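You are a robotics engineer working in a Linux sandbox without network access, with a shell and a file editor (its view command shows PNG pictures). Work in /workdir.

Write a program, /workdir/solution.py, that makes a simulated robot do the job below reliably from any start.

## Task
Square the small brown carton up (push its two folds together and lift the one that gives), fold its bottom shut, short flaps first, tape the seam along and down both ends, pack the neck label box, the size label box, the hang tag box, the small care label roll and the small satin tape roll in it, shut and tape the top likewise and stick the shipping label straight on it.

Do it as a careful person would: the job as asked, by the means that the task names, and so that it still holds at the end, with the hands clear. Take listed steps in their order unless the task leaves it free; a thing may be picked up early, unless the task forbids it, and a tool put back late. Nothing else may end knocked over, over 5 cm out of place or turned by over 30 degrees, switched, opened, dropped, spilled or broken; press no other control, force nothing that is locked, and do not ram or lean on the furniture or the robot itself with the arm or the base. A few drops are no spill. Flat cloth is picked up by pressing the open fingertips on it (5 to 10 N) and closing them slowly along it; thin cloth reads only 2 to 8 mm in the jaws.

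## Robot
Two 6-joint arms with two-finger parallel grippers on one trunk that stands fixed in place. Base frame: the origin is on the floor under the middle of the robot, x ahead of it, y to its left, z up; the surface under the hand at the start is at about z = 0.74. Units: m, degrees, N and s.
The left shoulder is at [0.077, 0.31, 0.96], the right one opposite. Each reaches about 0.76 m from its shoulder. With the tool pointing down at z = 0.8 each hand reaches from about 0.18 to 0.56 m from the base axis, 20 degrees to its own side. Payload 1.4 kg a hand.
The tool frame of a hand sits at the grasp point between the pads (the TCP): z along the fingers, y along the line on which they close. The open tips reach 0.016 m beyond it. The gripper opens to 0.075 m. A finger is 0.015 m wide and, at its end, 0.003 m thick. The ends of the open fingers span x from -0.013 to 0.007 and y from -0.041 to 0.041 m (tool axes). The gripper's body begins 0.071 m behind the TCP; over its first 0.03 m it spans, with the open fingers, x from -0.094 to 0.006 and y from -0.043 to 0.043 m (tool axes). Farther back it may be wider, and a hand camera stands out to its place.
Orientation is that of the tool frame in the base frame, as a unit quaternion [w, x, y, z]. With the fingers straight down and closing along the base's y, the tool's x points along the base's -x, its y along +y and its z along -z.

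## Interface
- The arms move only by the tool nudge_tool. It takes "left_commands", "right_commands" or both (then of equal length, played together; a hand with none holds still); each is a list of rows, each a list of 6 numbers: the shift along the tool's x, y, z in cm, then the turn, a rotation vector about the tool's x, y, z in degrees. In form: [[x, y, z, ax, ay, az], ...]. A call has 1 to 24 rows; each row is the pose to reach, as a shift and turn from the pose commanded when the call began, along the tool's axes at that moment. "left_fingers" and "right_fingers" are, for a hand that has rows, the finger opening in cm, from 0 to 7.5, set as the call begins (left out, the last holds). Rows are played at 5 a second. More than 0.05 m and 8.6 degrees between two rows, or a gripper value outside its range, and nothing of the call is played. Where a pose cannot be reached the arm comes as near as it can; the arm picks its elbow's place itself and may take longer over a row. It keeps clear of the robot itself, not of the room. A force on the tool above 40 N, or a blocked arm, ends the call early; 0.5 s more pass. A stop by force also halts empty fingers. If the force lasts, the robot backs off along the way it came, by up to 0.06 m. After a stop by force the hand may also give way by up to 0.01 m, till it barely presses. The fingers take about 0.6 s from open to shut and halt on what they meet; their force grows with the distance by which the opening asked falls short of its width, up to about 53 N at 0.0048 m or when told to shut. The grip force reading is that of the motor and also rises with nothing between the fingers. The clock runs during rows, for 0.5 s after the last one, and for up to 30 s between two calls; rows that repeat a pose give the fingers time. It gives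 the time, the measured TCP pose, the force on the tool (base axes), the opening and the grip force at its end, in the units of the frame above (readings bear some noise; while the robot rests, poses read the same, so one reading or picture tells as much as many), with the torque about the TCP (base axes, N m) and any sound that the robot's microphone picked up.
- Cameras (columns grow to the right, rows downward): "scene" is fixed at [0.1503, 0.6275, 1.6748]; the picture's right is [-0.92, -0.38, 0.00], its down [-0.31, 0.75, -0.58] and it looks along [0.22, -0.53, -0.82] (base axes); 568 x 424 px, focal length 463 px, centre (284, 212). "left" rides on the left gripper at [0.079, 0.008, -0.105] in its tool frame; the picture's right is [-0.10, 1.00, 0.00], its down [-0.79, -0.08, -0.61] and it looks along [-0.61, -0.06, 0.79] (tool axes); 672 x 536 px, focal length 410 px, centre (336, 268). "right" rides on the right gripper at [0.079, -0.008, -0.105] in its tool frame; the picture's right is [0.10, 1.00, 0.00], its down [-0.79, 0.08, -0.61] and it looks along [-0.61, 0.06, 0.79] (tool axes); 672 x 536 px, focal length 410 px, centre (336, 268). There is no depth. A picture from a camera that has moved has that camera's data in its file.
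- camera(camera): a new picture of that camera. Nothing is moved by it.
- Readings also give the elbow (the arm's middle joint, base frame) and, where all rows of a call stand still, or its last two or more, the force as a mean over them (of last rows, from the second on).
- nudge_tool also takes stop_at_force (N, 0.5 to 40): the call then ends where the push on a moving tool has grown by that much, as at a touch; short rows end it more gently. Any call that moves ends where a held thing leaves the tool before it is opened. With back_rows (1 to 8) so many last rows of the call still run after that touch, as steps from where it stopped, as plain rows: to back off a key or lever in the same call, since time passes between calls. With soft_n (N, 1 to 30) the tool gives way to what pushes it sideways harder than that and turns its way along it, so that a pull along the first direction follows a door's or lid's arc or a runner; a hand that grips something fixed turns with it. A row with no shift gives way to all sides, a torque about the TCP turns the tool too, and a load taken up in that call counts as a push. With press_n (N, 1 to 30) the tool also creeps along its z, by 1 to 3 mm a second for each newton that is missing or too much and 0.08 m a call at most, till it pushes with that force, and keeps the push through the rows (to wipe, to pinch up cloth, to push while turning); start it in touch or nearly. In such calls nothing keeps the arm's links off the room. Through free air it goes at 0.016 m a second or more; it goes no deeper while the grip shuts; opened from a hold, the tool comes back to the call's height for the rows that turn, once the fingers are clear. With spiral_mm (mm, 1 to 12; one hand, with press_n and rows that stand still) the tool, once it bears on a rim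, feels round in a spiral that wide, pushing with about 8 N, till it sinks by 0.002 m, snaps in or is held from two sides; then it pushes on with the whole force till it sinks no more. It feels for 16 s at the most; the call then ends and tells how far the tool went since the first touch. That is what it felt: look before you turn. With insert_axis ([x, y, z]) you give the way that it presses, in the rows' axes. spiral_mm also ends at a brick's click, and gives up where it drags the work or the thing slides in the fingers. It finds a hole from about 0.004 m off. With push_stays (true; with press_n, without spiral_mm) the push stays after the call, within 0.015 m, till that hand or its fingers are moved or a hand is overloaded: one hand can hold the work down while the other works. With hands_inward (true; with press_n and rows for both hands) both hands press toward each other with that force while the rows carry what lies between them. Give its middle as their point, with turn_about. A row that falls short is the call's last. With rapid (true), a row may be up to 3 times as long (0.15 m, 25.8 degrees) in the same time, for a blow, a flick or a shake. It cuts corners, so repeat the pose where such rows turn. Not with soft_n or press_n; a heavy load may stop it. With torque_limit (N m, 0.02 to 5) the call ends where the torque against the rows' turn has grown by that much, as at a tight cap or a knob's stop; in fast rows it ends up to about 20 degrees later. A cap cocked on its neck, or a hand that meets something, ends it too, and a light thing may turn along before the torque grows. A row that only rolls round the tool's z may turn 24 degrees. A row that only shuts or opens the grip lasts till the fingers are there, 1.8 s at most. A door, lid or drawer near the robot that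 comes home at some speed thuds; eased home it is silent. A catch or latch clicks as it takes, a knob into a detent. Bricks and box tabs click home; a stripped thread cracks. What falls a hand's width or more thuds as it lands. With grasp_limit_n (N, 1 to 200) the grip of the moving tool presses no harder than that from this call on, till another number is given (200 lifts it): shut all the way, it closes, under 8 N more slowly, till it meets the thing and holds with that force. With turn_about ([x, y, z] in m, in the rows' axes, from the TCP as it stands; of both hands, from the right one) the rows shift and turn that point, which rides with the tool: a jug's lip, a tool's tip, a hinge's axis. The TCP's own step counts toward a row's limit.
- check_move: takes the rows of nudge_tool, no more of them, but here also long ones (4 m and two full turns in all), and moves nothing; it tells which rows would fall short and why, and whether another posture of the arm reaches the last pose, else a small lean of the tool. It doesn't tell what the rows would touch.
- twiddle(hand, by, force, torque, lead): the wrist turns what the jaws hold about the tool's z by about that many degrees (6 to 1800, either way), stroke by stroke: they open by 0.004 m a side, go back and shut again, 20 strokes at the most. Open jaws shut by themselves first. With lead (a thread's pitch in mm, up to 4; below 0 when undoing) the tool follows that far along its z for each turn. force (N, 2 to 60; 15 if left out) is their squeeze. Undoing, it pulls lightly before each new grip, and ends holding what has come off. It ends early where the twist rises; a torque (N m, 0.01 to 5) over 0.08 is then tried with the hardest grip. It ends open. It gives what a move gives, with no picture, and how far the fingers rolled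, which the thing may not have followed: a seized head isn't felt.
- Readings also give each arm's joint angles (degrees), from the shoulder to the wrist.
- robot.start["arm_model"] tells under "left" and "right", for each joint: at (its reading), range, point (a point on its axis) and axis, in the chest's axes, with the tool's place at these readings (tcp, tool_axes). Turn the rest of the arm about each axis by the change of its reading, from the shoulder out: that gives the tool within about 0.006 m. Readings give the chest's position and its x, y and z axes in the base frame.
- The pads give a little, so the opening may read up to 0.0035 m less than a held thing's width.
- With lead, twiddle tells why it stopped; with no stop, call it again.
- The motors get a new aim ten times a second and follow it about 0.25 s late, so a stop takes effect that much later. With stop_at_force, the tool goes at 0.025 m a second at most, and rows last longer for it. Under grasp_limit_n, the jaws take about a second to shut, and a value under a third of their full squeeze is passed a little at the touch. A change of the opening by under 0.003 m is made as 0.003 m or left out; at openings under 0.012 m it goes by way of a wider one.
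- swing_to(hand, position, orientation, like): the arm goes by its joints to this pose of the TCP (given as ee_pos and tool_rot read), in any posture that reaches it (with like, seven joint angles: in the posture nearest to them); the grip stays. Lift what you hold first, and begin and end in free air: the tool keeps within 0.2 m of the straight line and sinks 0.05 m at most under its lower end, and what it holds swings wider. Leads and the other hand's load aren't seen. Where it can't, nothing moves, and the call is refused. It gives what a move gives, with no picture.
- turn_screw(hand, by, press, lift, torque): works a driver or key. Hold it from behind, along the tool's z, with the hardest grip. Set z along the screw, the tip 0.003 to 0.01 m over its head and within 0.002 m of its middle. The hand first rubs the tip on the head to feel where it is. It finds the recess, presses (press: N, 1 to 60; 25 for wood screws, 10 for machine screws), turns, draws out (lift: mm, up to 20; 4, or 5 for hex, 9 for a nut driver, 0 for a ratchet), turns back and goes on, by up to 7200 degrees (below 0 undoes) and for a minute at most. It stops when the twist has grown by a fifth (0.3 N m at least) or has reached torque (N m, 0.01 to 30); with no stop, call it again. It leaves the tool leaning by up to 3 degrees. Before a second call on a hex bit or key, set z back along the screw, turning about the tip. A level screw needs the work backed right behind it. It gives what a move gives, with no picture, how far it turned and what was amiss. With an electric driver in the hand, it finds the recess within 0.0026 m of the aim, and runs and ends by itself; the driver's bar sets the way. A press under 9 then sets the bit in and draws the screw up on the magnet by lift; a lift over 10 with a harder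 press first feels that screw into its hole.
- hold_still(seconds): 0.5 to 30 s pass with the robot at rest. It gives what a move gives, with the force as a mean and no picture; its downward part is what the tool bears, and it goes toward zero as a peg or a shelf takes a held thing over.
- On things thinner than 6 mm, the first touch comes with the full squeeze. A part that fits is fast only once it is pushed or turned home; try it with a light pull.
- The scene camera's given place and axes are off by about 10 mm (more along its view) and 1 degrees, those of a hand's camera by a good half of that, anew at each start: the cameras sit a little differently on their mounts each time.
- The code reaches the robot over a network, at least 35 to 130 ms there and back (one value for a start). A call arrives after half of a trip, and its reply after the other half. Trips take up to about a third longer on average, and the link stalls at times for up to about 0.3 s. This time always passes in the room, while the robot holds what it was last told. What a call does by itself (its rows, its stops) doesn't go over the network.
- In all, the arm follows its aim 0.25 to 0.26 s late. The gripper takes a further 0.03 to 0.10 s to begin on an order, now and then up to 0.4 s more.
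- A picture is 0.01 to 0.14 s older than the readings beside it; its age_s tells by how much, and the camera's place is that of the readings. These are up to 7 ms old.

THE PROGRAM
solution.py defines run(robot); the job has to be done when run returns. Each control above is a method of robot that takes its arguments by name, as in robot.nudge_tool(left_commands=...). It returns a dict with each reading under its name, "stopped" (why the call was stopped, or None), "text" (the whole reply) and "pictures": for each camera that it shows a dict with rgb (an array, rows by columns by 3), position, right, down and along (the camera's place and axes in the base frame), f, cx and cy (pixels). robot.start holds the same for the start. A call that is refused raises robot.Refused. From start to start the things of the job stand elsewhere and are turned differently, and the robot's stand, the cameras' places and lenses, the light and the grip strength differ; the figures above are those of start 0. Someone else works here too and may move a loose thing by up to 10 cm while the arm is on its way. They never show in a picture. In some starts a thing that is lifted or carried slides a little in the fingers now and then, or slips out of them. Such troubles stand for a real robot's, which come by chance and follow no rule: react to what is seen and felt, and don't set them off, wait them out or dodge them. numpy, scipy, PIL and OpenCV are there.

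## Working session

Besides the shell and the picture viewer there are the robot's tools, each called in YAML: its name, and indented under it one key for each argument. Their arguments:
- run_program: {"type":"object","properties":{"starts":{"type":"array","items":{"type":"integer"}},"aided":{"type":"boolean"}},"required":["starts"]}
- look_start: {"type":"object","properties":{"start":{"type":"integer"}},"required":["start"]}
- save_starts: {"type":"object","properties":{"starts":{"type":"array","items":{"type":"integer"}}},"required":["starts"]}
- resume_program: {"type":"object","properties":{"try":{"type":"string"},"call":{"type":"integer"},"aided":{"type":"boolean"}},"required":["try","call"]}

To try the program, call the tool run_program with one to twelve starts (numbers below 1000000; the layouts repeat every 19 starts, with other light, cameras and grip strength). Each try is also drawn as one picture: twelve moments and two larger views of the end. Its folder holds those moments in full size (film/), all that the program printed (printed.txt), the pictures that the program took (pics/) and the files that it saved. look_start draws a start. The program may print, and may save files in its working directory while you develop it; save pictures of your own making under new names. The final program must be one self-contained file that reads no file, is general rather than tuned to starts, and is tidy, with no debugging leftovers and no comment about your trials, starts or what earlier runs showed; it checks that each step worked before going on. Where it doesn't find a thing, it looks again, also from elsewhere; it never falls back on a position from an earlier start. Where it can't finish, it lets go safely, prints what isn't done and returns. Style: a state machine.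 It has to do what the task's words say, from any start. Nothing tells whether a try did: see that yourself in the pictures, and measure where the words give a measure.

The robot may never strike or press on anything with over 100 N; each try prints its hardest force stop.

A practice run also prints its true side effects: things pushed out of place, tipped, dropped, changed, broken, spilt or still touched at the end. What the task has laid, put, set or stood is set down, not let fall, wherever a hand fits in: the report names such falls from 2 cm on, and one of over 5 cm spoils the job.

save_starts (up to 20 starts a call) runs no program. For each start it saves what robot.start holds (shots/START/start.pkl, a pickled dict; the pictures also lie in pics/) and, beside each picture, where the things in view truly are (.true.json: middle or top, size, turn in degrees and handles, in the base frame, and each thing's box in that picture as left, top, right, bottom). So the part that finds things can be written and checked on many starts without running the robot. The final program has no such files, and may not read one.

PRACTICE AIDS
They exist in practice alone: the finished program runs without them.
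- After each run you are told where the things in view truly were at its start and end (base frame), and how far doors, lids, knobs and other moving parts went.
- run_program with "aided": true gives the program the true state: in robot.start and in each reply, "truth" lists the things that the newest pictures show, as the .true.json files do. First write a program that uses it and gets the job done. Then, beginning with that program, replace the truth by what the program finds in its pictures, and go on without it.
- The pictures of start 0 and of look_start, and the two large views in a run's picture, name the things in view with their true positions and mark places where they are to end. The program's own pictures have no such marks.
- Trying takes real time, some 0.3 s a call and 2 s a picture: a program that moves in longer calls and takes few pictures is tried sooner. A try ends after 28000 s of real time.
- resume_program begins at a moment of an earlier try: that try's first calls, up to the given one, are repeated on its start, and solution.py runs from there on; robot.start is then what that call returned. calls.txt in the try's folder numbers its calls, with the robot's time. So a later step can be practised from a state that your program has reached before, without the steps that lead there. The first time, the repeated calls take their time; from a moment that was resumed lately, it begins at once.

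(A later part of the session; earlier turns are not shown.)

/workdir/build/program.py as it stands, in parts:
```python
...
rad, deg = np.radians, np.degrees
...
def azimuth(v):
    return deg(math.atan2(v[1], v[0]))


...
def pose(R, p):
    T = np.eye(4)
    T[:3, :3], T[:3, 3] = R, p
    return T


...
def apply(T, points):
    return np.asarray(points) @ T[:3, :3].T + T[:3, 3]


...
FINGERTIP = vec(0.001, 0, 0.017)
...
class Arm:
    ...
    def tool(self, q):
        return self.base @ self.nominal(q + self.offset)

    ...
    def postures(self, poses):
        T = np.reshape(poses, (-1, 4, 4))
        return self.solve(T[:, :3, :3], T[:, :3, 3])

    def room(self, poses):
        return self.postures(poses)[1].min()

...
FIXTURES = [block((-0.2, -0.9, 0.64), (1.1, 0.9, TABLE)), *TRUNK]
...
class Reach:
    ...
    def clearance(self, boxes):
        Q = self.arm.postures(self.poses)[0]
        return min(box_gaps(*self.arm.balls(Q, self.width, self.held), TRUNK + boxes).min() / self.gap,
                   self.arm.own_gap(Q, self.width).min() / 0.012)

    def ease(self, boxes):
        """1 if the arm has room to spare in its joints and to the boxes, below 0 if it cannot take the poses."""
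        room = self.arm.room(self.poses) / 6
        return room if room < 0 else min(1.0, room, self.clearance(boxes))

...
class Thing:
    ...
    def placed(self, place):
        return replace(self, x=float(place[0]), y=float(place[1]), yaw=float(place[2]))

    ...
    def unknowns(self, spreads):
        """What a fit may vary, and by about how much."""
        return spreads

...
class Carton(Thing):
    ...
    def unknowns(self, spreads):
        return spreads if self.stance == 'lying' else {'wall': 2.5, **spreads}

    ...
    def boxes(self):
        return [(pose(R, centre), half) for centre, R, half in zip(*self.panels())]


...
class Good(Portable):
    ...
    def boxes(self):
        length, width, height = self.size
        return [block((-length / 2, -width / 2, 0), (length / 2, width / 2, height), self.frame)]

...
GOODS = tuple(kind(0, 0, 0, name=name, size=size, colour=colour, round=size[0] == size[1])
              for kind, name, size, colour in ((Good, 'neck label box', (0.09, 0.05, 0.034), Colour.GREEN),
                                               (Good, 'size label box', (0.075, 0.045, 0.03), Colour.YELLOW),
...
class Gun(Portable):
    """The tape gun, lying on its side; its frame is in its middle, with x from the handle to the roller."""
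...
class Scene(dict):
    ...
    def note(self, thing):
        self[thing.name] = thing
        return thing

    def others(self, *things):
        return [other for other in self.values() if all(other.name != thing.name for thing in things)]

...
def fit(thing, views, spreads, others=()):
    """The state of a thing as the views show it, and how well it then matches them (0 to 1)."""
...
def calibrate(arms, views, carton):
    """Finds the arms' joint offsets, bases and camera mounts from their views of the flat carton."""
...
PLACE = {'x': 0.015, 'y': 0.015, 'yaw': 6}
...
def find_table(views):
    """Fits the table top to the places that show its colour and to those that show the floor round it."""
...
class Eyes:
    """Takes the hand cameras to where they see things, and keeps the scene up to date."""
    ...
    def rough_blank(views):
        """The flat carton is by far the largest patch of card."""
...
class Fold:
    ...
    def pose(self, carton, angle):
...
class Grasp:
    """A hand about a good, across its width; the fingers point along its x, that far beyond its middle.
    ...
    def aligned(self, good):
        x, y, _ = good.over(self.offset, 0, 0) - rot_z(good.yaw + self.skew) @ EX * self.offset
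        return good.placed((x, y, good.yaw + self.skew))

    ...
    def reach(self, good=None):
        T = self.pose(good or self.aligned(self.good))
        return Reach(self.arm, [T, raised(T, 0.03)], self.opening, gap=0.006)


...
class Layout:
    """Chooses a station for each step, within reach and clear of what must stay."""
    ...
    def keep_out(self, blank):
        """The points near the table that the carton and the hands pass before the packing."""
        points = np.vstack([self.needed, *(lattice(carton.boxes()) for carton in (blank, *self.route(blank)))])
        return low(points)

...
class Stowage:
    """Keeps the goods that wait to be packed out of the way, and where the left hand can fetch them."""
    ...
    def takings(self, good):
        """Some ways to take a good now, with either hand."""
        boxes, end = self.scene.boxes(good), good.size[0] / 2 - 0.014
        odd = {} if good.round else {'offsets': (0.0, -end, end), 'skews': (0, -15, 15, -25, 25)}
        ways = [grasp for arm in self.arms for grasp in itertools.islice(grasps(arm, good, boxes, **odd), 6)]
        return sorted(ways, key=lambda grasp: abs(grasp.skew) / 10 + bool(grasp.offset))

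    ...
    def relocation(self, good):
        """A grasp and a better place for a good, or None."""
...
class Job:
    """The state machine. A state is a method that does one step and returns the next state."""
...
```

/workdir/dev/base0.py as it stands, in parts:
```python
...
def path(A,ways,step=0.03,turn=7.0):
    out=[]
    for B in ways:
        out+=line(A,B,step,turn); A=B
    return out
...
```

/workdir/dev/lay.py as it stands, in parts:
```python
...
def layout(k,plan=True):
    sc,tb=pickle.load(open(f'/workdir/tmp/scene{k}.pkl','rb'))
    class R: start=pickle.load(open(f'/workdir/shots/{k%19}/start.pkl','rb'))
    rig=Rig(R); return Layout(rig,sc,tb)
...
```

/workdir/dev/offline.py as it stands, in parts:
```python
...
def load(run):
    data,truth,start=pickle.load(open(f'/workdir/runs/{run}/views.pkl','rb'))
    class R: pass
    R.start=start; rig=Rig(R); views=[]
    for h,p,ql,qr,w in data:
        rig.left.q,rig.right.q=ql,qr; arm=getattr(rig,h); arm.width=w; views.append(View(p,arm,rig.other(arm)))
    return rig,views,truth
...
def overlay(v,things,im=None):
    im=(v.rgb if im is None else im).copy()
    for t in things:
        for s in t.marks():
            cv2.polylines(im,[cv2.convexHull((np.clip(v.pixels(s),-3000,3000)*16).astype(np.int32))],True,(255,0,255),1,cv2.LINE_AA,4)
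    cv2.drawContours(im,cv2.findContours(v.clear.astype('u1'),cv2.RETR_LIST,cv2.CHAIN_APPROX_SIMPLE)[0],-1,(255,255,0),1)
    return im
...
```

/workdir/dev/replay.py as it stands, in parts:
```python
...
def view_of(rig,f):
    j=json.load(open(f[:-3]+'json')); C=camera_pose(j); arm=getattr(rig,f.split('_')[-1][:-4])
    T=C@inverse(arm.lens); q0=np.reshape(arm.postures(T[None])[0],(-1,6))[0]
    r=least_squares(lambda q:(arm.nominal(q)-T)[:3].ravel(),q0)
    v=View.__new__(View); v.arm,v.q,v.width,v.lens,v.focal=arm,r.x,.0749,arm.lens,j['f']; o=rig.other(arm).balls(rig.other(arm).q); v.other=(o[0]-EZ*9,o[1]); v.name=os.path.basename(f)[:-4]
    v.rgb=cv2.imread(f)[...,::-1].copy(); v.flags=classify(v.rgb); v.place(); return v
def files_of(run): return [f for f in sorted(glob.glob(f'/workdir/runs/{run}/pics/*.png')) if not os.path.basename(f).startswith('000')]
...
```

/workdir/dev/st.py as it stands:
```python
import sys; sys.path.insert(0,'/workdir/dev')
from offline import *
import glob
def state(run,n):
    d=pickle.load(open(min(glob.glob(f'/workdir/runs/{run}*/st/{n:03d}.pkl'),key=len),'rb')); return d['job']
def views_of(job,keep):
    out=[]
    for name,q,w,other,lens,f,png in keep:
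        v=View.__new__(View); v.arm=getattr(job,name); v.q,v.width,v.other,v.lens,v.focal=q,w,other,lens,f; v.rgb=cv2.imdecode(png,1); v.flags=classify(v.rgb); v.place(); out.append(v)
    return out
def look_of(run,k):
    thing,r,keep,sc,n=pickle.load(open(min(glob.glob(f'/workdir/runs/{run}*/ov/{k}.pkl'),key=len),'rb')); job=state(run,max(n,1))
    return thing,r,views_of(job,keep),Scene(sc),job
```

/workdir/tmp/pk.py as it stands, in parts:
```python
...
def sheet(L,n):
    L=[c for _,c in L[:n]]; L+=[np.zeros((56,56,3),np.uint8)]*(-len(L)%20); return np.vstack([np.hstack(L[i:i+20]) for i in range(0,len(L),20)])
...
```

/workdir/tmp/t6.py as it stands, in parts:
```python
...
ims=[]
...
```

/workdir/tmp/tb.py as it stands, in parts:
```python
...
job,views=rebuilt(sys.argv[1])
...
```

View /workdir/tmp/m.png

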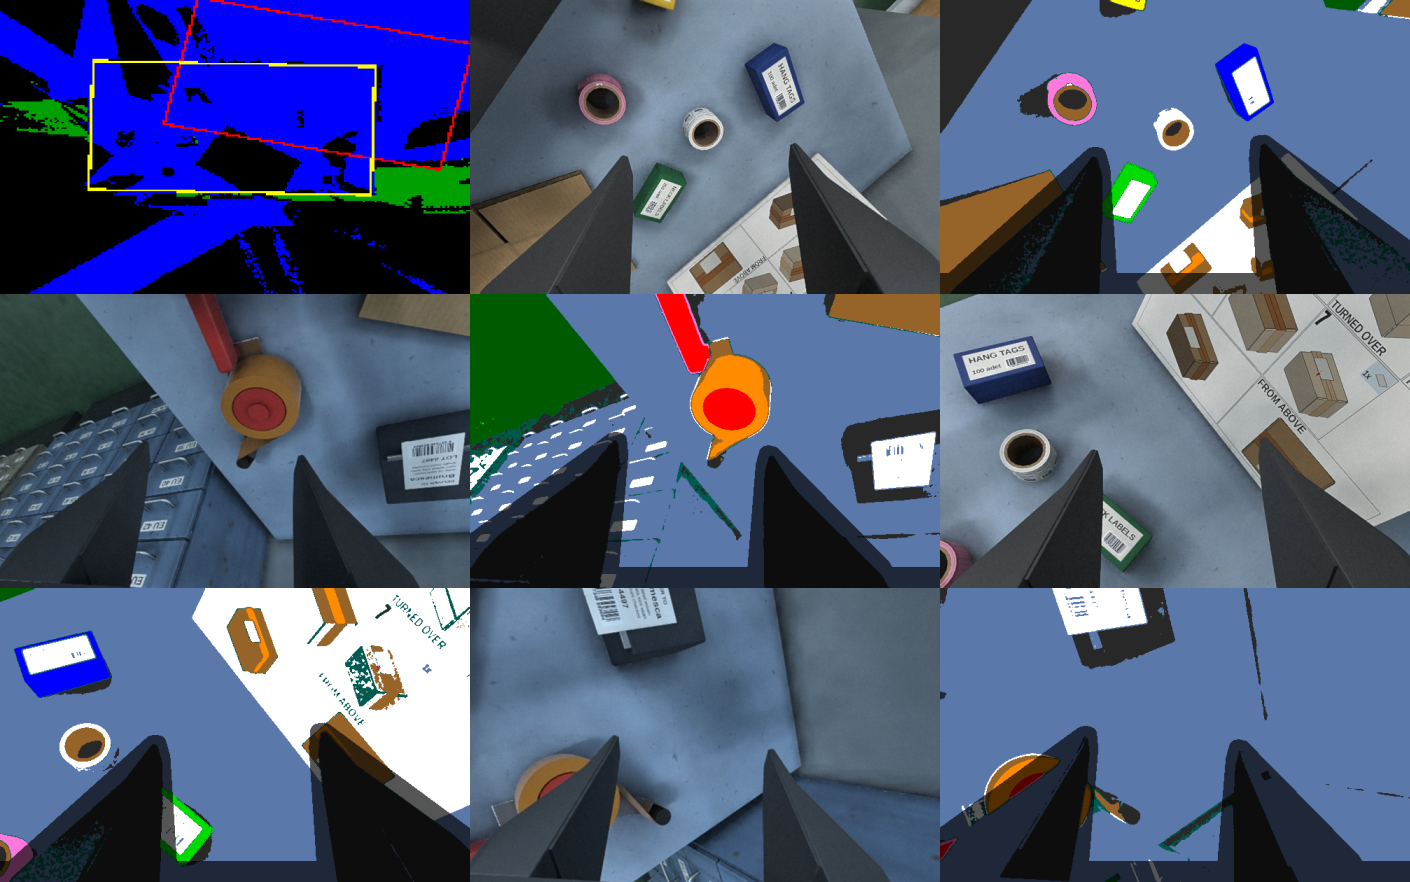

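save_starts:
  starts: [100,101,102,103,104,105,106,107,108,109,110,111,112,113,114,115,116,117,118,119]

```text
shots/100: start.pkl, pics/000_scene.true.json, pics/000_right.true.json, pics/000_left.true.json
shots/101: start.pkl, pics/000_scene.true.json, pics/000_right.true.json, pics/000_left.true.json
shots/102: start.pkl, pics/000_scene.true.json, pics/000_right.true.json, pics/000_left.true.json
shots/103: start.pkl, pics/000_scene.true.json, pics/000_right.true.json, pics/000_left.true.json
shots/104: start.pkl, pics/000_scene.true.json, pics/000_right.true.json, pics/000_left.true.json
shots/105: start.pkl, pics/000_scene.true.json, pics/000_right.true.json, pics/000_left.true.json
shots/106: start.pkl, pics/000_scene.true.json, pics/000_right.true.json, pics/000_left.true.json
shots/107: start.pkl, pics/000_scene.true.json, pics/000_right.true.json, pics/000_left.true.json
shots/108: start.pkl, pics/000_scene.true.json, pics/000_right.true.json, pics/000_left.true.json
shots/109: start.pkl, pics/000_scene.true.json, pics/000_right.true.json, pics/000_left.true.json
shots/110: start.pkl, pics/000_scene.true.json, pics/000_right.true.json, pics/000_left.true.json
shots/111: start.pkl, pics/000_scene.true.json, pics/000_right.true.json, pics/000_left.true.json
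shots/112: start.pkl, pics/000_scene.true.json, pics/000_right.true.json, pics/000_left.true.json
shots/113: start.pkl, pics/000_scene.true.json, pics/000_right.true.json, pics/000_left.true.json
shots/114: start.pkl, pics/000_scene.true.json, pics/000_right.true.json, pics/000_left.true.json
shots/115: start.pkl, pics/000_scene.true.json, pics/000_right.true.json, pics/000_left.true.json
shots/116: start.pkl, pics/000_scene.true.json, pics/000_right.true.json, pics/000_left.true.json
shots/117: start.pkl, pics/000_scene.true.json, pics/000_right.true.json, pics/000_left.true.json
shots/118: start.pkl, pics/000_scene.true.json, pics/000_right.true.json, pics/000_left.true.json
shots/119: start.pkl, pics/000_scene.true.json, pics/000_right.true.json, pics/000_left.true.json
```

save_starts:
  starts: [120,121,122,123,124,125,126,127,128,129,130,131,132,133,134,135,136,137,140,142]

```text
shots/120: start.pkl, pics/000_scene.true.json, pics/000_right.true.json, pics/000_left.true.json
shots/121: start.pkl, pics/000_scene.true.json, pics/000_right.true.json, pics/000_left.true.json
shots/122: start.pkl, pics/000_scene.true.json, pics/000_right.true.json, pics/000_left.true.json
shots/123: start.pkl, pics/000_scene.true.json, pics/000_right.true.json, pics/000_left.true.json
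shots/124: start.pkl, pics/000_scene.true.json, pics/000_right.true.json, pics/000_left.true.json
shots/125: start.pkl, pics/000_scene.true.json, pics/000_right.true.json, pics/000_left.true.json
shots/126: start.pkl, pics/000_scene.true.json, pics/000_right.true.json, pics/000_left.true.json
shots/127: start.pkl, pics/000_scene.true.json, pics/000_right.true.json, pics/000_left.true.json
shots/128: start.pkl, pics/000_scene.true.json, pics/000_right.true.json, pics/000_left.true.json
shots/129: start.pkl, pics/000_scene.true.json, pics/000_right.true.json, pics/000_left.true.json
shots/130: start.pkl, pics/000_scene.true.json, pics/000_right.true.json, pics/000_left.true.json
shots/131: start.pkl, pics/000_scene.true.json, pics/000_right.true.json, pics/000_left.true.json
shots/132: start.pkl, pics/000_scene.true.json, pics/000_right.true.json, pics/000_left.true.json
shots/133: start.pkl, pics/000_scene.true.json, pics/000_right.true.json, pics/000_left.true.json
shots/134: start.pkl, pics/000_scene.true.json, pics/000_right.true.json, pics/000_left.true.json
shots/135: start.pkl, pics/000_scene.true.json, pics/000_right.true.json, pics/000_left.true.json
shots/136: start.pkl, pics/000_scene.true.json, pics/000_right.true.json, pics/000_left.true.json
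shots/137: start.pkl, pics/000_scene.true.json, pics/000_right.true.json, pics/000_left.true.json
shots/140: start.pkl, pics/000_scene.true.json, pics/000_right.true.json, pics/000_left.true.json
shots/142: start.pkl, pics/000_scene.true.json, pics/000_right.true.json, pics/000_left.true.json
```

save_starts:
  starts: [143,144,145,146,147]

```text
shots/143: start.pkl, pics/000_scene.true.json, pics/000_right.true.json, pics/000_left.true.json
shots/144: start.pkl, pics/000_scene.true.json, pics/000_right.true.json, pics/000_left.true.json
shots/145: start.pkl, pics/000_scene.true.json, pics/000_right.true.json, pics/000_left.true.json
shots/146: start.pkl, pics/000_scene.true.json, pics/000_right.true.json, pics/000_left.true.json
shots/147: start.pkl, pics/000_scene.true.json, pics/000_right.true.json, pics/000_left.true.json
```

View /workdir/runs/102_start141/film.png

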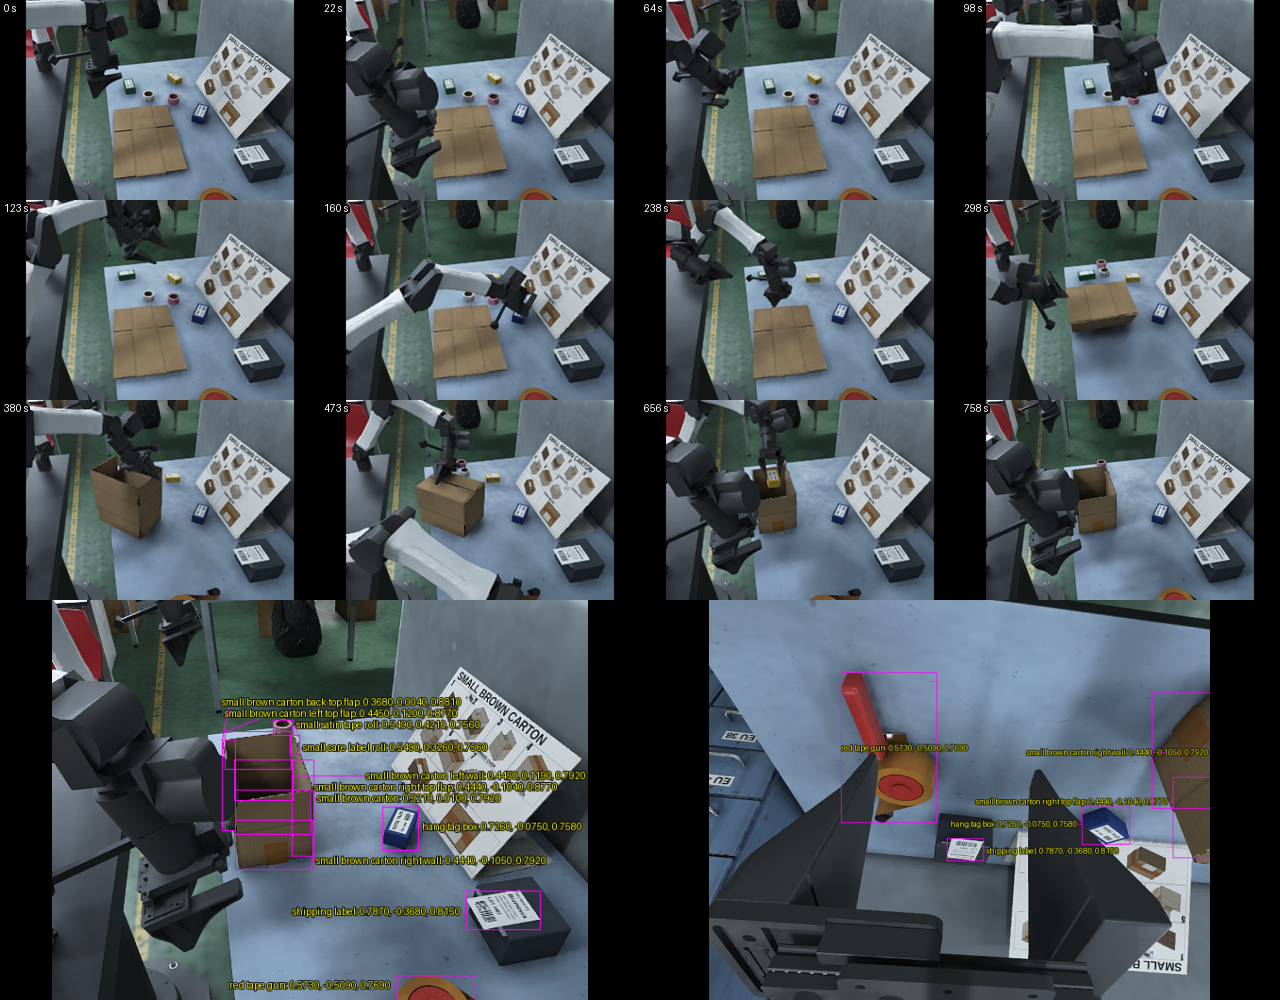

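```bash
cd /workdir; cat > tmp/maps.py <<'EOF'
import sys; sys.path.insert(0,'/workdir/dev')
from replay import *
import io,contextlib
P.Layout=None
os.makedirs('tmp/sv',exist_ok=True)
runs=[os.path.basename(d) for r in ('102','100','098','093') for d in sorted(glob.glob(f'runs/{r}_start1??'))]
for run in runs:
    try:
        k=run.split('start')[1]
        class R: start=pickle.load(open(f'/workdir/shots/{k}/start.pkl','rb'))
        job=Job(R); job.rig.robot=None; views=[]
        for f in files_of(run):
            v=view_of(job.rig,f)
            if views and views[-1].arm is v.arm and np.abs(v.q-views[-1].q).max()<1.5: views.pop()
            if len(views)==22: break
            views.append(v)
        c=calibrate(job.arms,views,Eyes.rough_blank(views[:6]))
        pickle.dump((c,[(v.arm.name,v.name,v.camera,v.focal,np.packbits(v.clear)) for v in views]),open(f'tmp/sv/{run}.pkl','wb')); print(run,np.round(find_table(views).place,2),flush=True)
    except Exception as e: print(run,'ERR',e,flush=True)
EOF
(nohup python tmp/maps.py > tmp/maps.txt 2>&1 &); awk '$2>140 && $2<185' runs/102_start141/calls.txt | tr '\n' ';'; ls runs/102_start141/pics/*.png | sed -n 32,48p | xargs -n1 basename | tr '\n' ' '; cat runs/093_start103/printed.txt runs/098_start122/printed.txt; grep -n "hang tag\|STATE\|PRINT" runs/099_start122/log.txt | cut -c1-150 | head -30
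```

```text
75 140.4 s nudge_tool;76 141.9 s nudge_tool;77 143.3 s nudge_tool;78 143.5 s camera;79 144.6 s hold_still;80 144.8 s camera;81 150.6 s nudge_tool;82 151.4 s nudge_tool;83 151.6 s camera;84 151.8 s camera;85 160.1 s nudge_tool;86 160.9 s nudge_tool;87 161.1 s camera;88 162.9 s nudge_tool;89 163.8 s swing_to;90 164.7 s swing_to;91 165.9 s nudge_tool;92 167.2 s nudge_tool;93 168.4 s nudge_tool;94 172.6 s nudge_tool;95 172.8 s camera;96 172.9 s camera;97 177.4 s nudge_tool;98 177.6 s camera;99 179.1 s nudge_tool;100 182.3 s nudge_tool;101 184.1 s nudge_tool;084_left.png 085_right.png 087_left.png 098_left.png 100_left.png 104_left.png 105_right.png 109_right.png 118_left.png 119_right.png 121_left.png 131_left.png 134_left.png 135_right.png 137_left.png 147_left.png 150_left.png clear_space: a move was stopped (stopped in row 3 (left hand): the force on the tool passed its limit at 40 N (the readings are from after the stop); the commanded pose is now the measured one)
fold_near_flap: the near flap did not fold
The job is done.
fold_near_flap: the near flap did not fold
The job is done.
1:  0     0 STATE 0 survey
45: 63   108     find q0.87 hang tag box (734,-76) 52.2 | err (-2,-4) z758 -0 tilt 0 [ov14]
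49: 63   108 STATE 1 clear_space
61: 74   134 STATE 2 clear_space
75: 87   156 STATE 3 clear_space
77: 89   163     fit q0.70 hang tag box (740,-73) 52.5 | err (-8,-7) z758 -0 tilt 0 [ov22]
79: 91   167     fit q0.83 hang tag box (736,-71) 52.9 | err (-5,-9) z758 -1 tilt 0 [ov23]
89:101   184     fit q0.66 hang tag box (701,-76) 35.2 | err (-8,-2) z758 8 tilt 0 [ov24]
91:103   187     fit q0.85 hang tag box (697,-71) 43.4 | err (-4,-6) z758 -0 tilt 0 [ov25]
92:103   187 STATE 4 clear_space
94:105   193     fit q0.83 hang tag box (696,-74) 43.7 | err (-4,-3) z758 -1 tilt 0 [ov26]
103:114   206     fit q0.53 hang tag box (698,-100) 27.3 | err (-6,-8) z758 -0 tilt 0 [ov27]
105:116   209     fit q0.88 hang tag box (696,-102) 27.3 | err (-4,-6) z758 -0 tilt 0 [ov28]
106:116   209 STATE 5 clear_space
118:127   227 STATE 6 clear_space
130:140   247 STATE 7 clear_space
131:140   247 STATE 8 drag_blank
139:148   261 STATE 9 drag_blank
142:153   268 STATE 10 square_up
154:166   299 STATE 11 review_tube
157:170   306 STATE 12 stand_up
165:177   324 STATE 13 review_tube
171:180   330 STATE 14 bring_to_station
181:190   358 STATE 15 review_station
184:193   364 STATE 16 bring_to_station
185:193   364 STATE 17 park_gun
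197:204   386 STATE 18 park_gun
200:206   388 STATE 19 fold_short_flaps
214:221   423 STATE 20 fold_far_flap
228:235   450 STATE 21 fold_near_flap
```

```bash
cd /workdir; cat src/b_arm.py
```

```text
# -------------------------------------------------------------------------------------------------- arms

JOINT_LOW = vec(-148, -88, 2, -88, 2, -118)
JOINT_HIGH = vec(173, 118, 175, 88, 178, 118)
STIFFNESS = vec(80, 80, 80, 10, 10, 10)
SHOULDER_OUT, UPPER_ARM, FOREARM, WRIST_LINK, HAND_LENGTH, HAND_OFFSET = 0.02, 0.264, 0.2522, 0.0726, 0.16774, 0.04397
ELBOW_BEND = 13.77
LEAST_BEND = 18  # with a straighter elbow the joints' friction reads as a great force on the tool
OPEN = 0.075
TRUNK = [block((-0.167, -0.45, 0.79), (0.167, 0.45, 0.86)), block((-0.07, -0.025, 0.85), (-0.02, 0.025, 1.55)),
         *(block((0.015, y - 0.045, 0.85), (0.105, y + 0.045, 0.98)) for y in (0.3, -0.3))]
LEAN_ANGLES = np.repeat((1, 2, 3, 4.5, 6, 8, 10, 12), len(SPHERE))
LEANS = turned(np.tile(SPHERE, (8, 1)) * LEAN_ANGLES[:, None])


@dataclass
class Motion:
    """What one arm does in a call: joint rows, the wrench it exerts in each, and a finger opening."""
    arm: 'Arm'
    rows: list
    push: object = None
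    grip: float = None


class Arm:
    """Kinematics, calibration and command state of one arm.

    The joints are soft springs with dry friction, so each command leads its aim by the friction and by
    the deflection that the wanted push and the load will cause.
    """

    def __init__(self, name):
        self.name = name
        self.side = 1 if name == 'left' else -1
        self.root = vec(0.06, 0.3 * self.side, 0.96)
        self.offset, self.base, self.mount, self.calibrated = np.zeros(6), np.eye(4), np.eye(4), False
        self.lens, self.focal = np.eye(4), 1.0
        self.q, self.width = np.zeros(6), OPEN
        self.command, self.aim, self.heading, self.push = np.eye(4), np.zeros(6), np.zeros(6), np.zeros(6)
        self.load, self.held, self.wariness = None, None, 0.0

    def chain(self, Q):
        """Uncalibrated tool axes, tool point, joint points and link directions for many postures."""
        q = np.atleast_2d(Q)
        out = np.stack([cos(q[:, 0]), -self.side * sin(q[:, 0]), 0 * q[:, 0]], 1)
        across = np.stack([-out[:, 1], out[:, 0], out[:, 2]], 1)

        def tilted(angle):
            return out * sin(angle)[:, None] + EZ * cos(angle)[:, None]

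        pitch = q[:, 1:4].sum(1)
        shoulder = self.root + SHOULDER_OUT * out
        elbow = shoulder + UPPER_ARM * tilted(q[:, 1])
        knuckle = elbow + FOREARM * tilted(q[:, 1] + q[:, 2] - ELBOW_BEND)
        ahead, below = tilted(pitch), tilted(pitch + 90)
        wrist = knuckle + WRIST_LINK * ahead
        swing, roll = self.side * (q[:, 4:5] - 90), -self.side * q[:, 5:6]
        z = ahead * cos(swing) + across * sin(swing)
        x = below * cos(roll) + np.cross(z, below) * sin(roll)
        R = np.stack([x, np.cross(z, x), z], 2)
        return R, wrist + HAND_LENGTH * z + HAND_OFFSET * x, (shoulder, elbow, knuckle, wrist), (across, below)

    def nominal(self, q):
        R, p = self.chain(q)[:2]
        return pose(R[0], p[0])

    def tool(self, q):
        return self.base @ self.nominal(q + self.offset)

    @property
    def goal(self):
        return self.tool(self.aim)

    @property
    def actual(self):
        return self.tool(self.q)

    @property
    def lag(self):
        """How far the fingertips are from where they are meant to be."""
        return apply(self.actual, FINGERTIP) - apply(self.goal, FINGERTIP)

    @property
    def rest(self):
        return pose(down(0, 20), (0.3, 0.42 * self.side, 1.0))

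    def bearing(self, point):
        return azimuth(point[:2] - self.root[:2])

    def solve(self, R, p):
        """Joint angles for many tool poses, and the room left to the nearest joint limit."""
        R, p = self.base[:3, :3].T @ R, apply(inverse(self.base), p)
        wrist = p - HAND_LENGTH * R[..., 2] - HAND_OFFSET * R[..., 0] - self.root
        x, z = np.broadcast_to(R[..., 0], wrist.shape), np.broadcast_to(R[..., 2], wrist.shape)
        yaw = np.arctan2(wrist[..., 1], wrist[..., 0])
        c, s = np.cos(yaw), np.sin(yaw)
        swing = np.arcsin(np.clip(z[..., 1] * c - z[..., 0] * s, -1, 1))
        pitch = np.arctan2(z[..., 0] * c + z[..., 1] * s, z[..., 2]) % (2 * math.pi)
        far = np.hypot(wrist[..., 0], wrist[..., 1]) - SHOULDER_OUT - WRIST_LINK * np.sin(pitch)
        high = wrist[..., 2] - WRIST_LINK * np.cos(pitch)
        fold = (far ** 2 + high ** 2 - UPPER_ARM ** 2 - FOREARM ** 2) / (2 * UPPER_ARM * FOREARM)
        bend = np.arccos(np.clip(fold, -1, 1))
        lift = np.arctan2(far, high) - np.arctan2(FOREARM * np.sin(bend), UPPER_ARM + FOREARM * np.cos(bend))
        below = np.stack([c * np.cos(pitch), s * np.cos(pitch), -np.sin(pitch)], -1)
        roll = np.arctan2((x * np.cross(z, below)).sum(-1), (x * below).sum(-1))
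        elbow = bend + rad(ELBOW_BEND)
        q = deg(np.stack([-self.side * yaw, lift, elbow, pitch - lift - elbow, math.pi / 2 + self.side * swing,
                          -self.side * roll], -1)) - self.offset
        return q, np.minimum(np.minimum(q - JOINT_LOW, JOINT_HIGH - q).min(-1), deg(bend) - LEAST_BEND)

    def postures(self, poses):
        T = np.reshape(poses, (-1, 4, 4))
        return self.solve(T[:, :3, :3], T[:, :3, 3])

    def room(self, poses):
        return self.postures(poses)[1].min()

    def joints(self, poses):
        """Joint angles for poses; one just out of reach is leant about its fingertips as little as will do."""
        def solved(R, p):
            Q, room = self.solve(R, p)
            return Q, np.minimum(room, self.own_gap(Q) / 0.002 - 2)

        T = np.reshape(poses, (-1, 4, 4))
        Q, room = solved(T[:, :3, :3], T[:, :3, 3])
        for k in np.flatnonzero(room < 2):
            R = LEANS @ T[k, :3, :3]
            options, rooms = solved(R, apply(T[k], FINGERTIP) - R @ FINGERTIP)
            best = np.argmax(np.minimum(rooms, 2.5) - LEAN_ANGLES / 20 + rooms / 1000)
            if rooms[best] < -2:
                raise Setback(f'the {self.name} hand cannot reach a pose')
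            Q[k] = options[best]
        return Q

    def lead(self, q, heading, push):
        """The joint angles to command so that the arm comes to rest at q while it exerts the push."""
        R, p, points, (across, below) = self.chain(q + self.offset)
        (shoulder, elbow, knuckle, wrist), z = (point[0] for point in points), R[0, :, 2]
        pivots = np.array([self.root, shoulder, elbow, knuckle, wrist, wrist])
        spins = np.array([-self.side * EZ, *[across[0]] * 3, -self.side * below[0], -self.side * z])
        force, moment = push[:3], push[3:]
        if self.load is not None:
            weight = EZ * 9.81 * self.load[0]
            force, moment = force + weight, moment + np.cross(R[0] @ self.load[1], weight)
        torque = (spins * (np.cross(p[0] - pivots, force) + moment)).sum(1)
        masses = vec(1.47, 0.98, 0.47, 0.4, 0.6) * 9.81
        centres = np.array([(shoulder + elbow) / 2, (elbow + knuckle) / 2, (knuckle + wrist) / 2,
                            wrist + 0.03 * z, wrist + 0.09 * z])
        out = np.cross(across[0], EZ)
        on_shoulder = abs(masses @ (centres - shoulder) @ out)
        on_knuckle = abs(masses[2:] @ (centres[2:] - knuckle) @ out)
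        friction = vec(0.48, 0.38 + 0.11 * on_shoulder, 1.02, 0.72 + 0.26 * on_knuckle, 0.92, 0.76)
        return np.clip(q + friction * heading + deg(torque / STIFFNESS), JOINT_LOW + 0.2, JOINT_HIGH - 0.2)

    def along(self, poses, push=None, grip=None):
        """A row for each pose. A single push is reached by the last row; a list gives one for each row."""
        return Motion(self, list(self.joints(poses)), push, grip)

    def to(self, *poses, step=0.015, push=None, grip=None):
        ends = [self.goal, *poses]
        return self.along([T for A, B in zip(ends, ends[1:]) for T in line(A, B, step)], push, grip)

    def stay(self, rows=3, push=None, grip=None):
        return Motion(self, [self.aim] * rows, push, grip)

    def cover(self, Q, width=None, *loads):
        """Centres and radii of balls over the hand, its loads and the links of the uncalibrated arm."""
        R, p, (shoulder, elbow, knuckle, wrist), (across, below) = self.chain(Q)
        hand = hand_balls(round(self.width if width is None else width, 3))
        hand = np.vstack([hand, *(load for load in loads if load is not None)])
        back = np.cross(unit(knuckle - elbow), across)
        links = [(wrist - below * t, 0.032) for t in (0.045, 0.075)] + [((knuckle + wrist) / 2 - 0.038 * below, 0.033)]
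        links += [(knuckle + across * t, 0.042) for t in (-0.012, 0.012)]
        links += [(elbow + (knuckle - elbow) * t + back * (0.04 - 0.018 * t), 0.041) for t in np.linspace(0, 0.85, 6)]
        links += [(shoulder + (elbow - shoulder) * t, 0.045) for t in (0.45, 0.65, 0.85, 1)]
        centres = np.concatenate([np.einsum('nij,kj->nki', R, hand[:, :3]) + p[:, None],
                                  np.stack([centre for centre, _ in links], 1)], 1)
        return centres, np.r_[hand[:, 3], [radius for _, radius in links]]

    def balls(self, Q, width=None, held=None):
        centres, radii = self.cover(np.atleast_2d(Q) + self.offset, width, self.held, held)
        return apply(self.base, centres), radii

    def own_gap(self, Q, width=None):
        """The gap from the hand to the trunk and to its own upper arm, as the robot's controller reckons it."""
        centres, radii = self.cover(Q, width)
        shoulder, elbow = self.chain(Q)[2][:2]
        own = np.stack([shoulder + (elbow - shoulder) * t for t in np.linspace(0, 0.5, 6)]
                       + [0 * shoulder + self.root - EZ * depth for depth in (0.04, 0.08)], 1)
        hand = len(hand_balls(0.0)) + 2
        return np.minimum(ball_gaps(centres[:, :hand], radii[:hand], own, vec(*[0.049] * 6, 0.069, 0.069)),
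                          box_gaps(centres, radii, TRUNK).min(1)) - self.wariness


@functools.lru_cache(None)
def hand_balls(width):
    """Balls (x, y, z, radius) over the gripper in the tool frame."""
    finger = ((1.5, 1.5, 13, 4.5), (0, 2.5, 5, 6), (-1, 3.5, -5, 7), (-13, 3.5, -5, 7), (-3, 6, -20, 9),
              (-24, 6, -20, 9), (-6, 10, -36, 12), (-36, 10, -36, 12), (-8, 14, -53, 14), (-36, 14, -53, 14),
              (-62, 14, -55, 14), (-84, 14, -58, 13))
    balls = [(x, side * (width * 500 + y), z, r) for x, y, z, r in finger for side in (1, -1)]
    balls += [(x, y, -77, 15) for x in (-83, -58, -32, -7) for y in (-32, -11, 11, 32)]
    balls += [(-44, 0, z, 31) for z in (-112, -135, -158, -180)]
    balls += [(x, 0, -125, 11) for x in (0, 20, 40, 60)] + [(83, 0, -122, 21)]
    return np.array(balls) / 1000
```

```bash
cd /workdir; ls runs/102_start141/pics/*.png | xargs -n1 basename | tr '\n' ' ' | cut -c1-700; echo; sed -n 75,106p runs/099_start122/log.txt | cut -c1-170; cat > tmp/h141.py <<'EOF'
import sys; sys.path.insert(0,'/workdir/dev')
from replay import *
np.set_printoptions(precision=3,suppress=True)
job=pickle.load(open('tmp/job_102_start141.pkl','rb')); sc=job.scene; sc.note(Gun(.578,-.509,8)); job.layout=Layout(job.rig,sc)
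sc.note(sc['neck label box'].placed((.45,.33,0)))
good=sc['hang tag box']
packing = replace(job.layout.spit, stance='upright')
for dx,dy,da in ((0,0,0),(.005,0,0),(.01,0,0),(-.005,0,0),(0,.005,0),(0,-.005,0)):
    g=sc.note(good.placed(good.place+(dx,dy,da)))
    st = Stowage(job.layout, job.unpacked, packing, job.layout.keep_out(job.carton))
    tk=st.takings(g); print(g.place,[(t.arm.name,round(t.good.yaw),t.pitch,round(t.offset,3),t.skew,round(t.reach().ease(sc.boxes(g)),2),round(t.arm.room(t.reach().poses),1)) for t in tk])
    r=st.relocation(g); print('   ',r and (r[0].pitch,r[0].skew,r[0].offset,r[1].place,r[0].arm.postures([r[0].pose(r[0].aligned(g))])[0]))
EOF
python tmp/h141.py
```

```text
000_left.png 000_right.png 000_scene.png 004_left.png 005_right.png 008_left.png 009_right.png 012_left.png 013_right.png 017_left.png 020_left.png 022_left.png 025_left.png 027_left.png 030_left.png 032_left.png 035_left.png 039_right.png 041_right.png 044_right.png 046_right.png 050_right.png 053_right.png 055_right.png 057_right.png 060_right.png 063_right.png 066_left.png 067_right.png 070_left.png 081_left.png 084_left.png 085_right.png 087_left.png 098_left.png 100_left.png 104_left.png 105_right.png 109_right.png 118_left.png 119_right.png 121_left.png 131_left.png 134_left.png 135_right.png 137_left.png 147_left.png 150_left.png 152_left.png 153_right.png 155_left.png 157_left.png 15

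 87   156 STATE 3 clear_space
 88   163   clear_space/relocate/pick/approach/travel:[2519] R lag(-3,6,-6) L lag(1,-1,-1) | err (0,0,0) 0 tilt 0 W2 l0
 89   163     fit q0.70 hang tag box (740,-73) 52.5 | err (-8,-7) z758 -0 tilt 0 [ov22]
 90   167   clear_space/relocate/pick/approach/look/sight/inspect/shoot/travel:[2519] R lag(1,0,2) | err (0,0,0) 0 tilt 0 W2 b0
 91   167     fit q0.83 hang tag box (736,-71) 52.9 | err (-5,-9) z758 -1 tilt 0 [ov23]
 92   170   clear_space/relocate/pick/approach/travel:[2519] R lag(-3,-2,-6) | err (0,0,0) 0 tilt 0 W2 l0
 93   172   clear_space/relocate/pick/grip:[2519] R lag(-5,-0,-7) F[1, 0, 4] w74.9 | err (0,0,0) 0 tilt 0 W2 l0
 94   175   clear_space/relocate/pick/grip:[2519] R lag(-4,2,-6) F[1, 1, 3] w56.7 | err (0,0,0) 0 tilt 0 W2 l0
 95   176   clear_space/relocate/pick/take_up:[2519] R lag(-7,0,-14) F[-2, 1, -6] w56.7 | err (0,0,0) 0 tilt 0 W2 l0
 96   178   clear_space/relocate/put/travel:[2519] R lag(-7,-1,-16) | err (0,0,0) 0 tilt 0 W2 l0 f0
 97   180   clear_space/relocate/put:[2519] R lag(-7,-1,-9) F[0, -1, 3] w56.3 | err (0,0,0) 0 tilt 0 W2 f0 l0
 98   181   clear_space/relocate/put/release:[2519] R lag(-7,-1,-10) F[1, 0, 4] w56.3 | err (0,0,0) 0 tilt 0 W2 f0 l0
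 99   182   clear_space/relocate/put/release:[2519] R lag(-4,-0,-7) F[0, -2, 2] w74.9 | err (0,0,0) 0 tilt 0 W2 f0 l0
100   184   clear_space/relocate/put/lift:[2519] R lag(0,0,-2) F[-2, 0, -4] w74.9 | err (0,0,0) 0 tilt 0 W2 l0 f0
101   184     fit q0.66 hang tag box (701,-76) 35.2 | err (-8,-2) z758 8 tilt 0 [ov24]
102   187   clear_space/relocate/look/sight/inspect/shoot/travel:[2519] R lag(-1,1,-4) | err (0,0,0) 0 tilt 0 W2 f0 l0 b0
103   187     fit q0.85 hang tag box (697,-71) 43.4 | err (-4,-6) z758 -0 tilt 0 [ov25]
103   187 STATE 4 clear_space
104   193   clear_space/relocate/pick/approach/travel:[2519] R lag(1,-5,-4) L lag(-1,-1,-2) | err (0,0,0) 0 tilt 0 W2 l0 f0
105   193     fit q0.83 hang tag box (696,-74) 43.7 | err (-4,-3) z758 -1 tilt 0 [ov26]
106   194   clear_space/relocate/pick/grip:[2519] R lag(-4,-2,-8) F[0, 0, 3] w74.9 | err (0,0,0) 0 tilt 0 W2 f0 l0
107   198   clear_space/relocate/pick/grip:[2519] R lag(-1,-1,-6) F[-1, 0, 3] w51.4 | err (0,0,0) 0 tilt 0 W2 f0 l0
108   199   clear_space/relocate/pick/take_up:[2519] R lag(-2,-1,-11) F[-1, 2, -5] w51.4 | err (0,0,0) 0 tilt 0 W2 l0 f0
109   200   clear_space/relocate/put/travel:[2519] R lag(-9,-1,-16) | err (0,0,0) 0 tilt 0 W2 f0 l0
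110   202   clear_space/relocate/put:[2519] R lag(-7,-1,-5) F[1, -2, 3] w51.4 | err (0,0,0) 0 tilt 0 W2 f0 l0
111   203   clear_space/relocate/put/release:[2519] R lag(-7,-1,-5) F[2, -2, 3] w51.4 | err (0,0,0) 0 tilt 0 W2 f0 l0
112   204   clear_space/relocate/put/release:[2519] R lag(-6,-1,-5) F[-1, -2, 4] w74.9 | err (0,0,0) 0 tilt 0 W2 f0 l0
113   206   clear_space/relocate/put/lift:[2519] R lag(1,2,-1) F[-1, -1, -4] w74.9 | err (0,0,0) 0 tilt 0 W2 f0 l0
114   206     fit q0.53 hang tag box (698,-100) 27.3 | err (-6,-8) z758 -0 tilt 0 [ov27]
115   209   clear_space/relocate/look/sight/inspect/shoot/travel:[2519] R lag(-1,-0,-4) | err (0,0,0) 0 tilt 0 W2 f0 l0 b0
116   209     fit q0.88 hang tag box (696,-102) 27.3 | err (-4,-6) z758 -0 tilt 0 [ov28]
116   209 STATE 5 clear_space
[ 0.734 -0.073 53.064] [('right', 53, 52, -0.034, -25, 1.0, np.float64(7.3))]
    (52, -25, -0.0335, array([ 0.7 , -0.08, 29.3 ]), array([[13.692, 78.42 , 39.309, 13.322, 76.166, -7.895]]))
[ 0.739 -0.073 53.064] []
    None
[ 0.744 -0.073 53.064] []
    None
[ 0.729 -0.073 53.064] [('right', 53, 52, -0.034, -15, np.float64(0.65), np.float64(3.9)), ('right', 53, 52, -0.034, -25, 1.0, np.float64(11.8))]
    (52, -15, -0.0335, array([ 0.7 , -0.08, 29.3 ]), array([[ 12.038,  79.734,  36.186,  17.105,  67.2  , -15.618]]))
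[ 0.734 -0.068 53.064] [('right', 53, 52, -0.034, -25, np.float64(0.99), np.float64(6.0))]
    (52, -25, -0.0335, array([ 0.7  , -0.06 , 30.642]), array([[14.17 , 79.039, 38.046, 13.91 , 76.534, -7.586]]))
[ 0.734 -0.078 53.064] [('right', 53, 52, -0.034, -25, 1.0, np.float64(8.5))]
    (52, -25, -0.0335, array([ 0.7 , -0.08, 29.3 ]), array([[13.212, 77.849, 40.474, 12.786, 75.796, -8.206]]))
```

```bash
cd /workdir; cat > tmp/h141b.py <<'EOF'
import sys; sys.path.insert(0,'/workdir/dev')
from replay import *
np.set_printoptions(precision=3,suppress=True)
job=pickle.load(open('tmp/job_102_start141.pkl','rb')); sc=job.scene; good=sc['hang tag box']; ims=[]
for n in ('105_right','109_right','119_right','135_right'):
    v=view_of(job.rig,f'runs/102_start141/pics/{n}.png'); g,q=fit(good,[v],good.unknowns({**PLACE,'base':.003}),sc.others(good))
    T=job.right.tool(v.q); print(n,g.place,'%.3f q%.2f'%(g.base,q),v.q,apply(T,FINGERTIP),azimuth(T[:3,2]),deg(np.arccos(-T[2,2])))
    G=Grasp(job.right,good,52,-.0335,-25); print('   ',job.right.postures([G.pose(G.aligned(g))]))
    ims.append(overlay(v,[g]))
sheet(ims,2,.9)
print('room by option')
for pitch in (44,52,56):
  for skew in (-15,-25,-35):
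    print(pitch,skew,[('%.0f/%.1f'%(job.right.room(G.reach().poses),G.reach().clearance(sc.boxes(good)+FIXTURES[:1]))) for off in (-.0335,-.040) for G in [Grasp(job.right,good,pitch,off,skew)]])
EOF
python tmp/h141b.py; cat tmp/maps.txt
```

```text
105_right [ 0.736 -0.072 53.147] 0.737 q0.84 [ 32.213  32.874  60.23   60.135 114.042 -80.217] [ 0.548 -0.123  1.036] -13.940185741844497 39.30974219854656
    (array([[13.695, 80.094, 36.48 , 14.487, 76.103, -7.946]]), array([5.123]))
109_right [ 0.739 -0.073 52.894] 0.741 q0.76 [13.377 73.813 39.123 18.472 75.944 -7.773] [ 0.72  -0.099  0.8  ] 28.09452917016418 51.68775689321733
    (array([[13.593, 80.859, 34.012, 16.173, 76.222, -7.851]]), array([2.656]))
119_right [ 0.737 -0.072 53.141] 0.738 q0.83 [ 31.005  38.475  47.189  72.361 113.427 -62.63 ] [ 0.537 -0.136  1.037] -19.14993686640008 35.75635983618168
    (array([[13.695, 80.292, 35.895, 14.872, 76.108, -7.942]]), array([4.539]))
135_right [ 0.736 -0.072 53.182] 0.738 q0.82 [ 31.474  34.526  58.451  60.249 113.938 -81.176] [ 0.556 -0.125  1.033] -14.529390519174852 39.24910664611513
    (array([[13.699, 80.022, 36.524, 14.518, 76.079, -7.966]]), array([5.168]))
room by option
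44 -15 ['-18/2.2', '-18/2.5']
44 -25 ['-18/-0.5', '-18/-0.0']
44 -35 ['-18/-2.7', '-18/-2.7']
52 -15 ['-3/1.3', '4/1.3']
52 -25 ['7/0.6', '12/0.6']
52 -35 ['10/-3.1', '15/-3.2']
56 -15 ['11/-0.6', '15/-0.6']
56 -25 ['17/-0.6', '21/-0.6']
56 -35 ['20/-3.1', '23/-3.1']
102_start136 [ 0.57 -0.08  0.  ]
102_start137 [ 0.5   0.01 -1.5 ]
102_start138 [ 0.63 -0.2  -1.5 ]
102_start139 [  0.74  -0.36 -12.  ]
102_start140 [ 0.57 -0.07  1.5 ]
102_start141 [ 0.68 -0.13  0.  ]
102_start142 [0.56 0.02 0.  ]
102_start143 [ 0.54 -0.09 -1.5 ]
102_start144 [ 0.53 -0.19 -1.5 ]
102_start145 [ 0.52 -0.02  0.  ]
102_start146 [ 0.63 -0.04  0.  ]
102_start147 [ 0.63 -0.03  0.  ]
100_start124 [ 0.54 -0.09 -1.5 ]
100_start125 [ 0.53 -0.19 -1.5 ]
100_start126 [ 0.52 -0.03  0.  ]
100_start127 [ 0.63 -0.03  0.  ]
100_start128 [ 0.63 -0.03  0.  ]
100_start129 [0.57 0.02 0.  ]
100_start130 [ 0.63 -0.09 -1.5 ]
```

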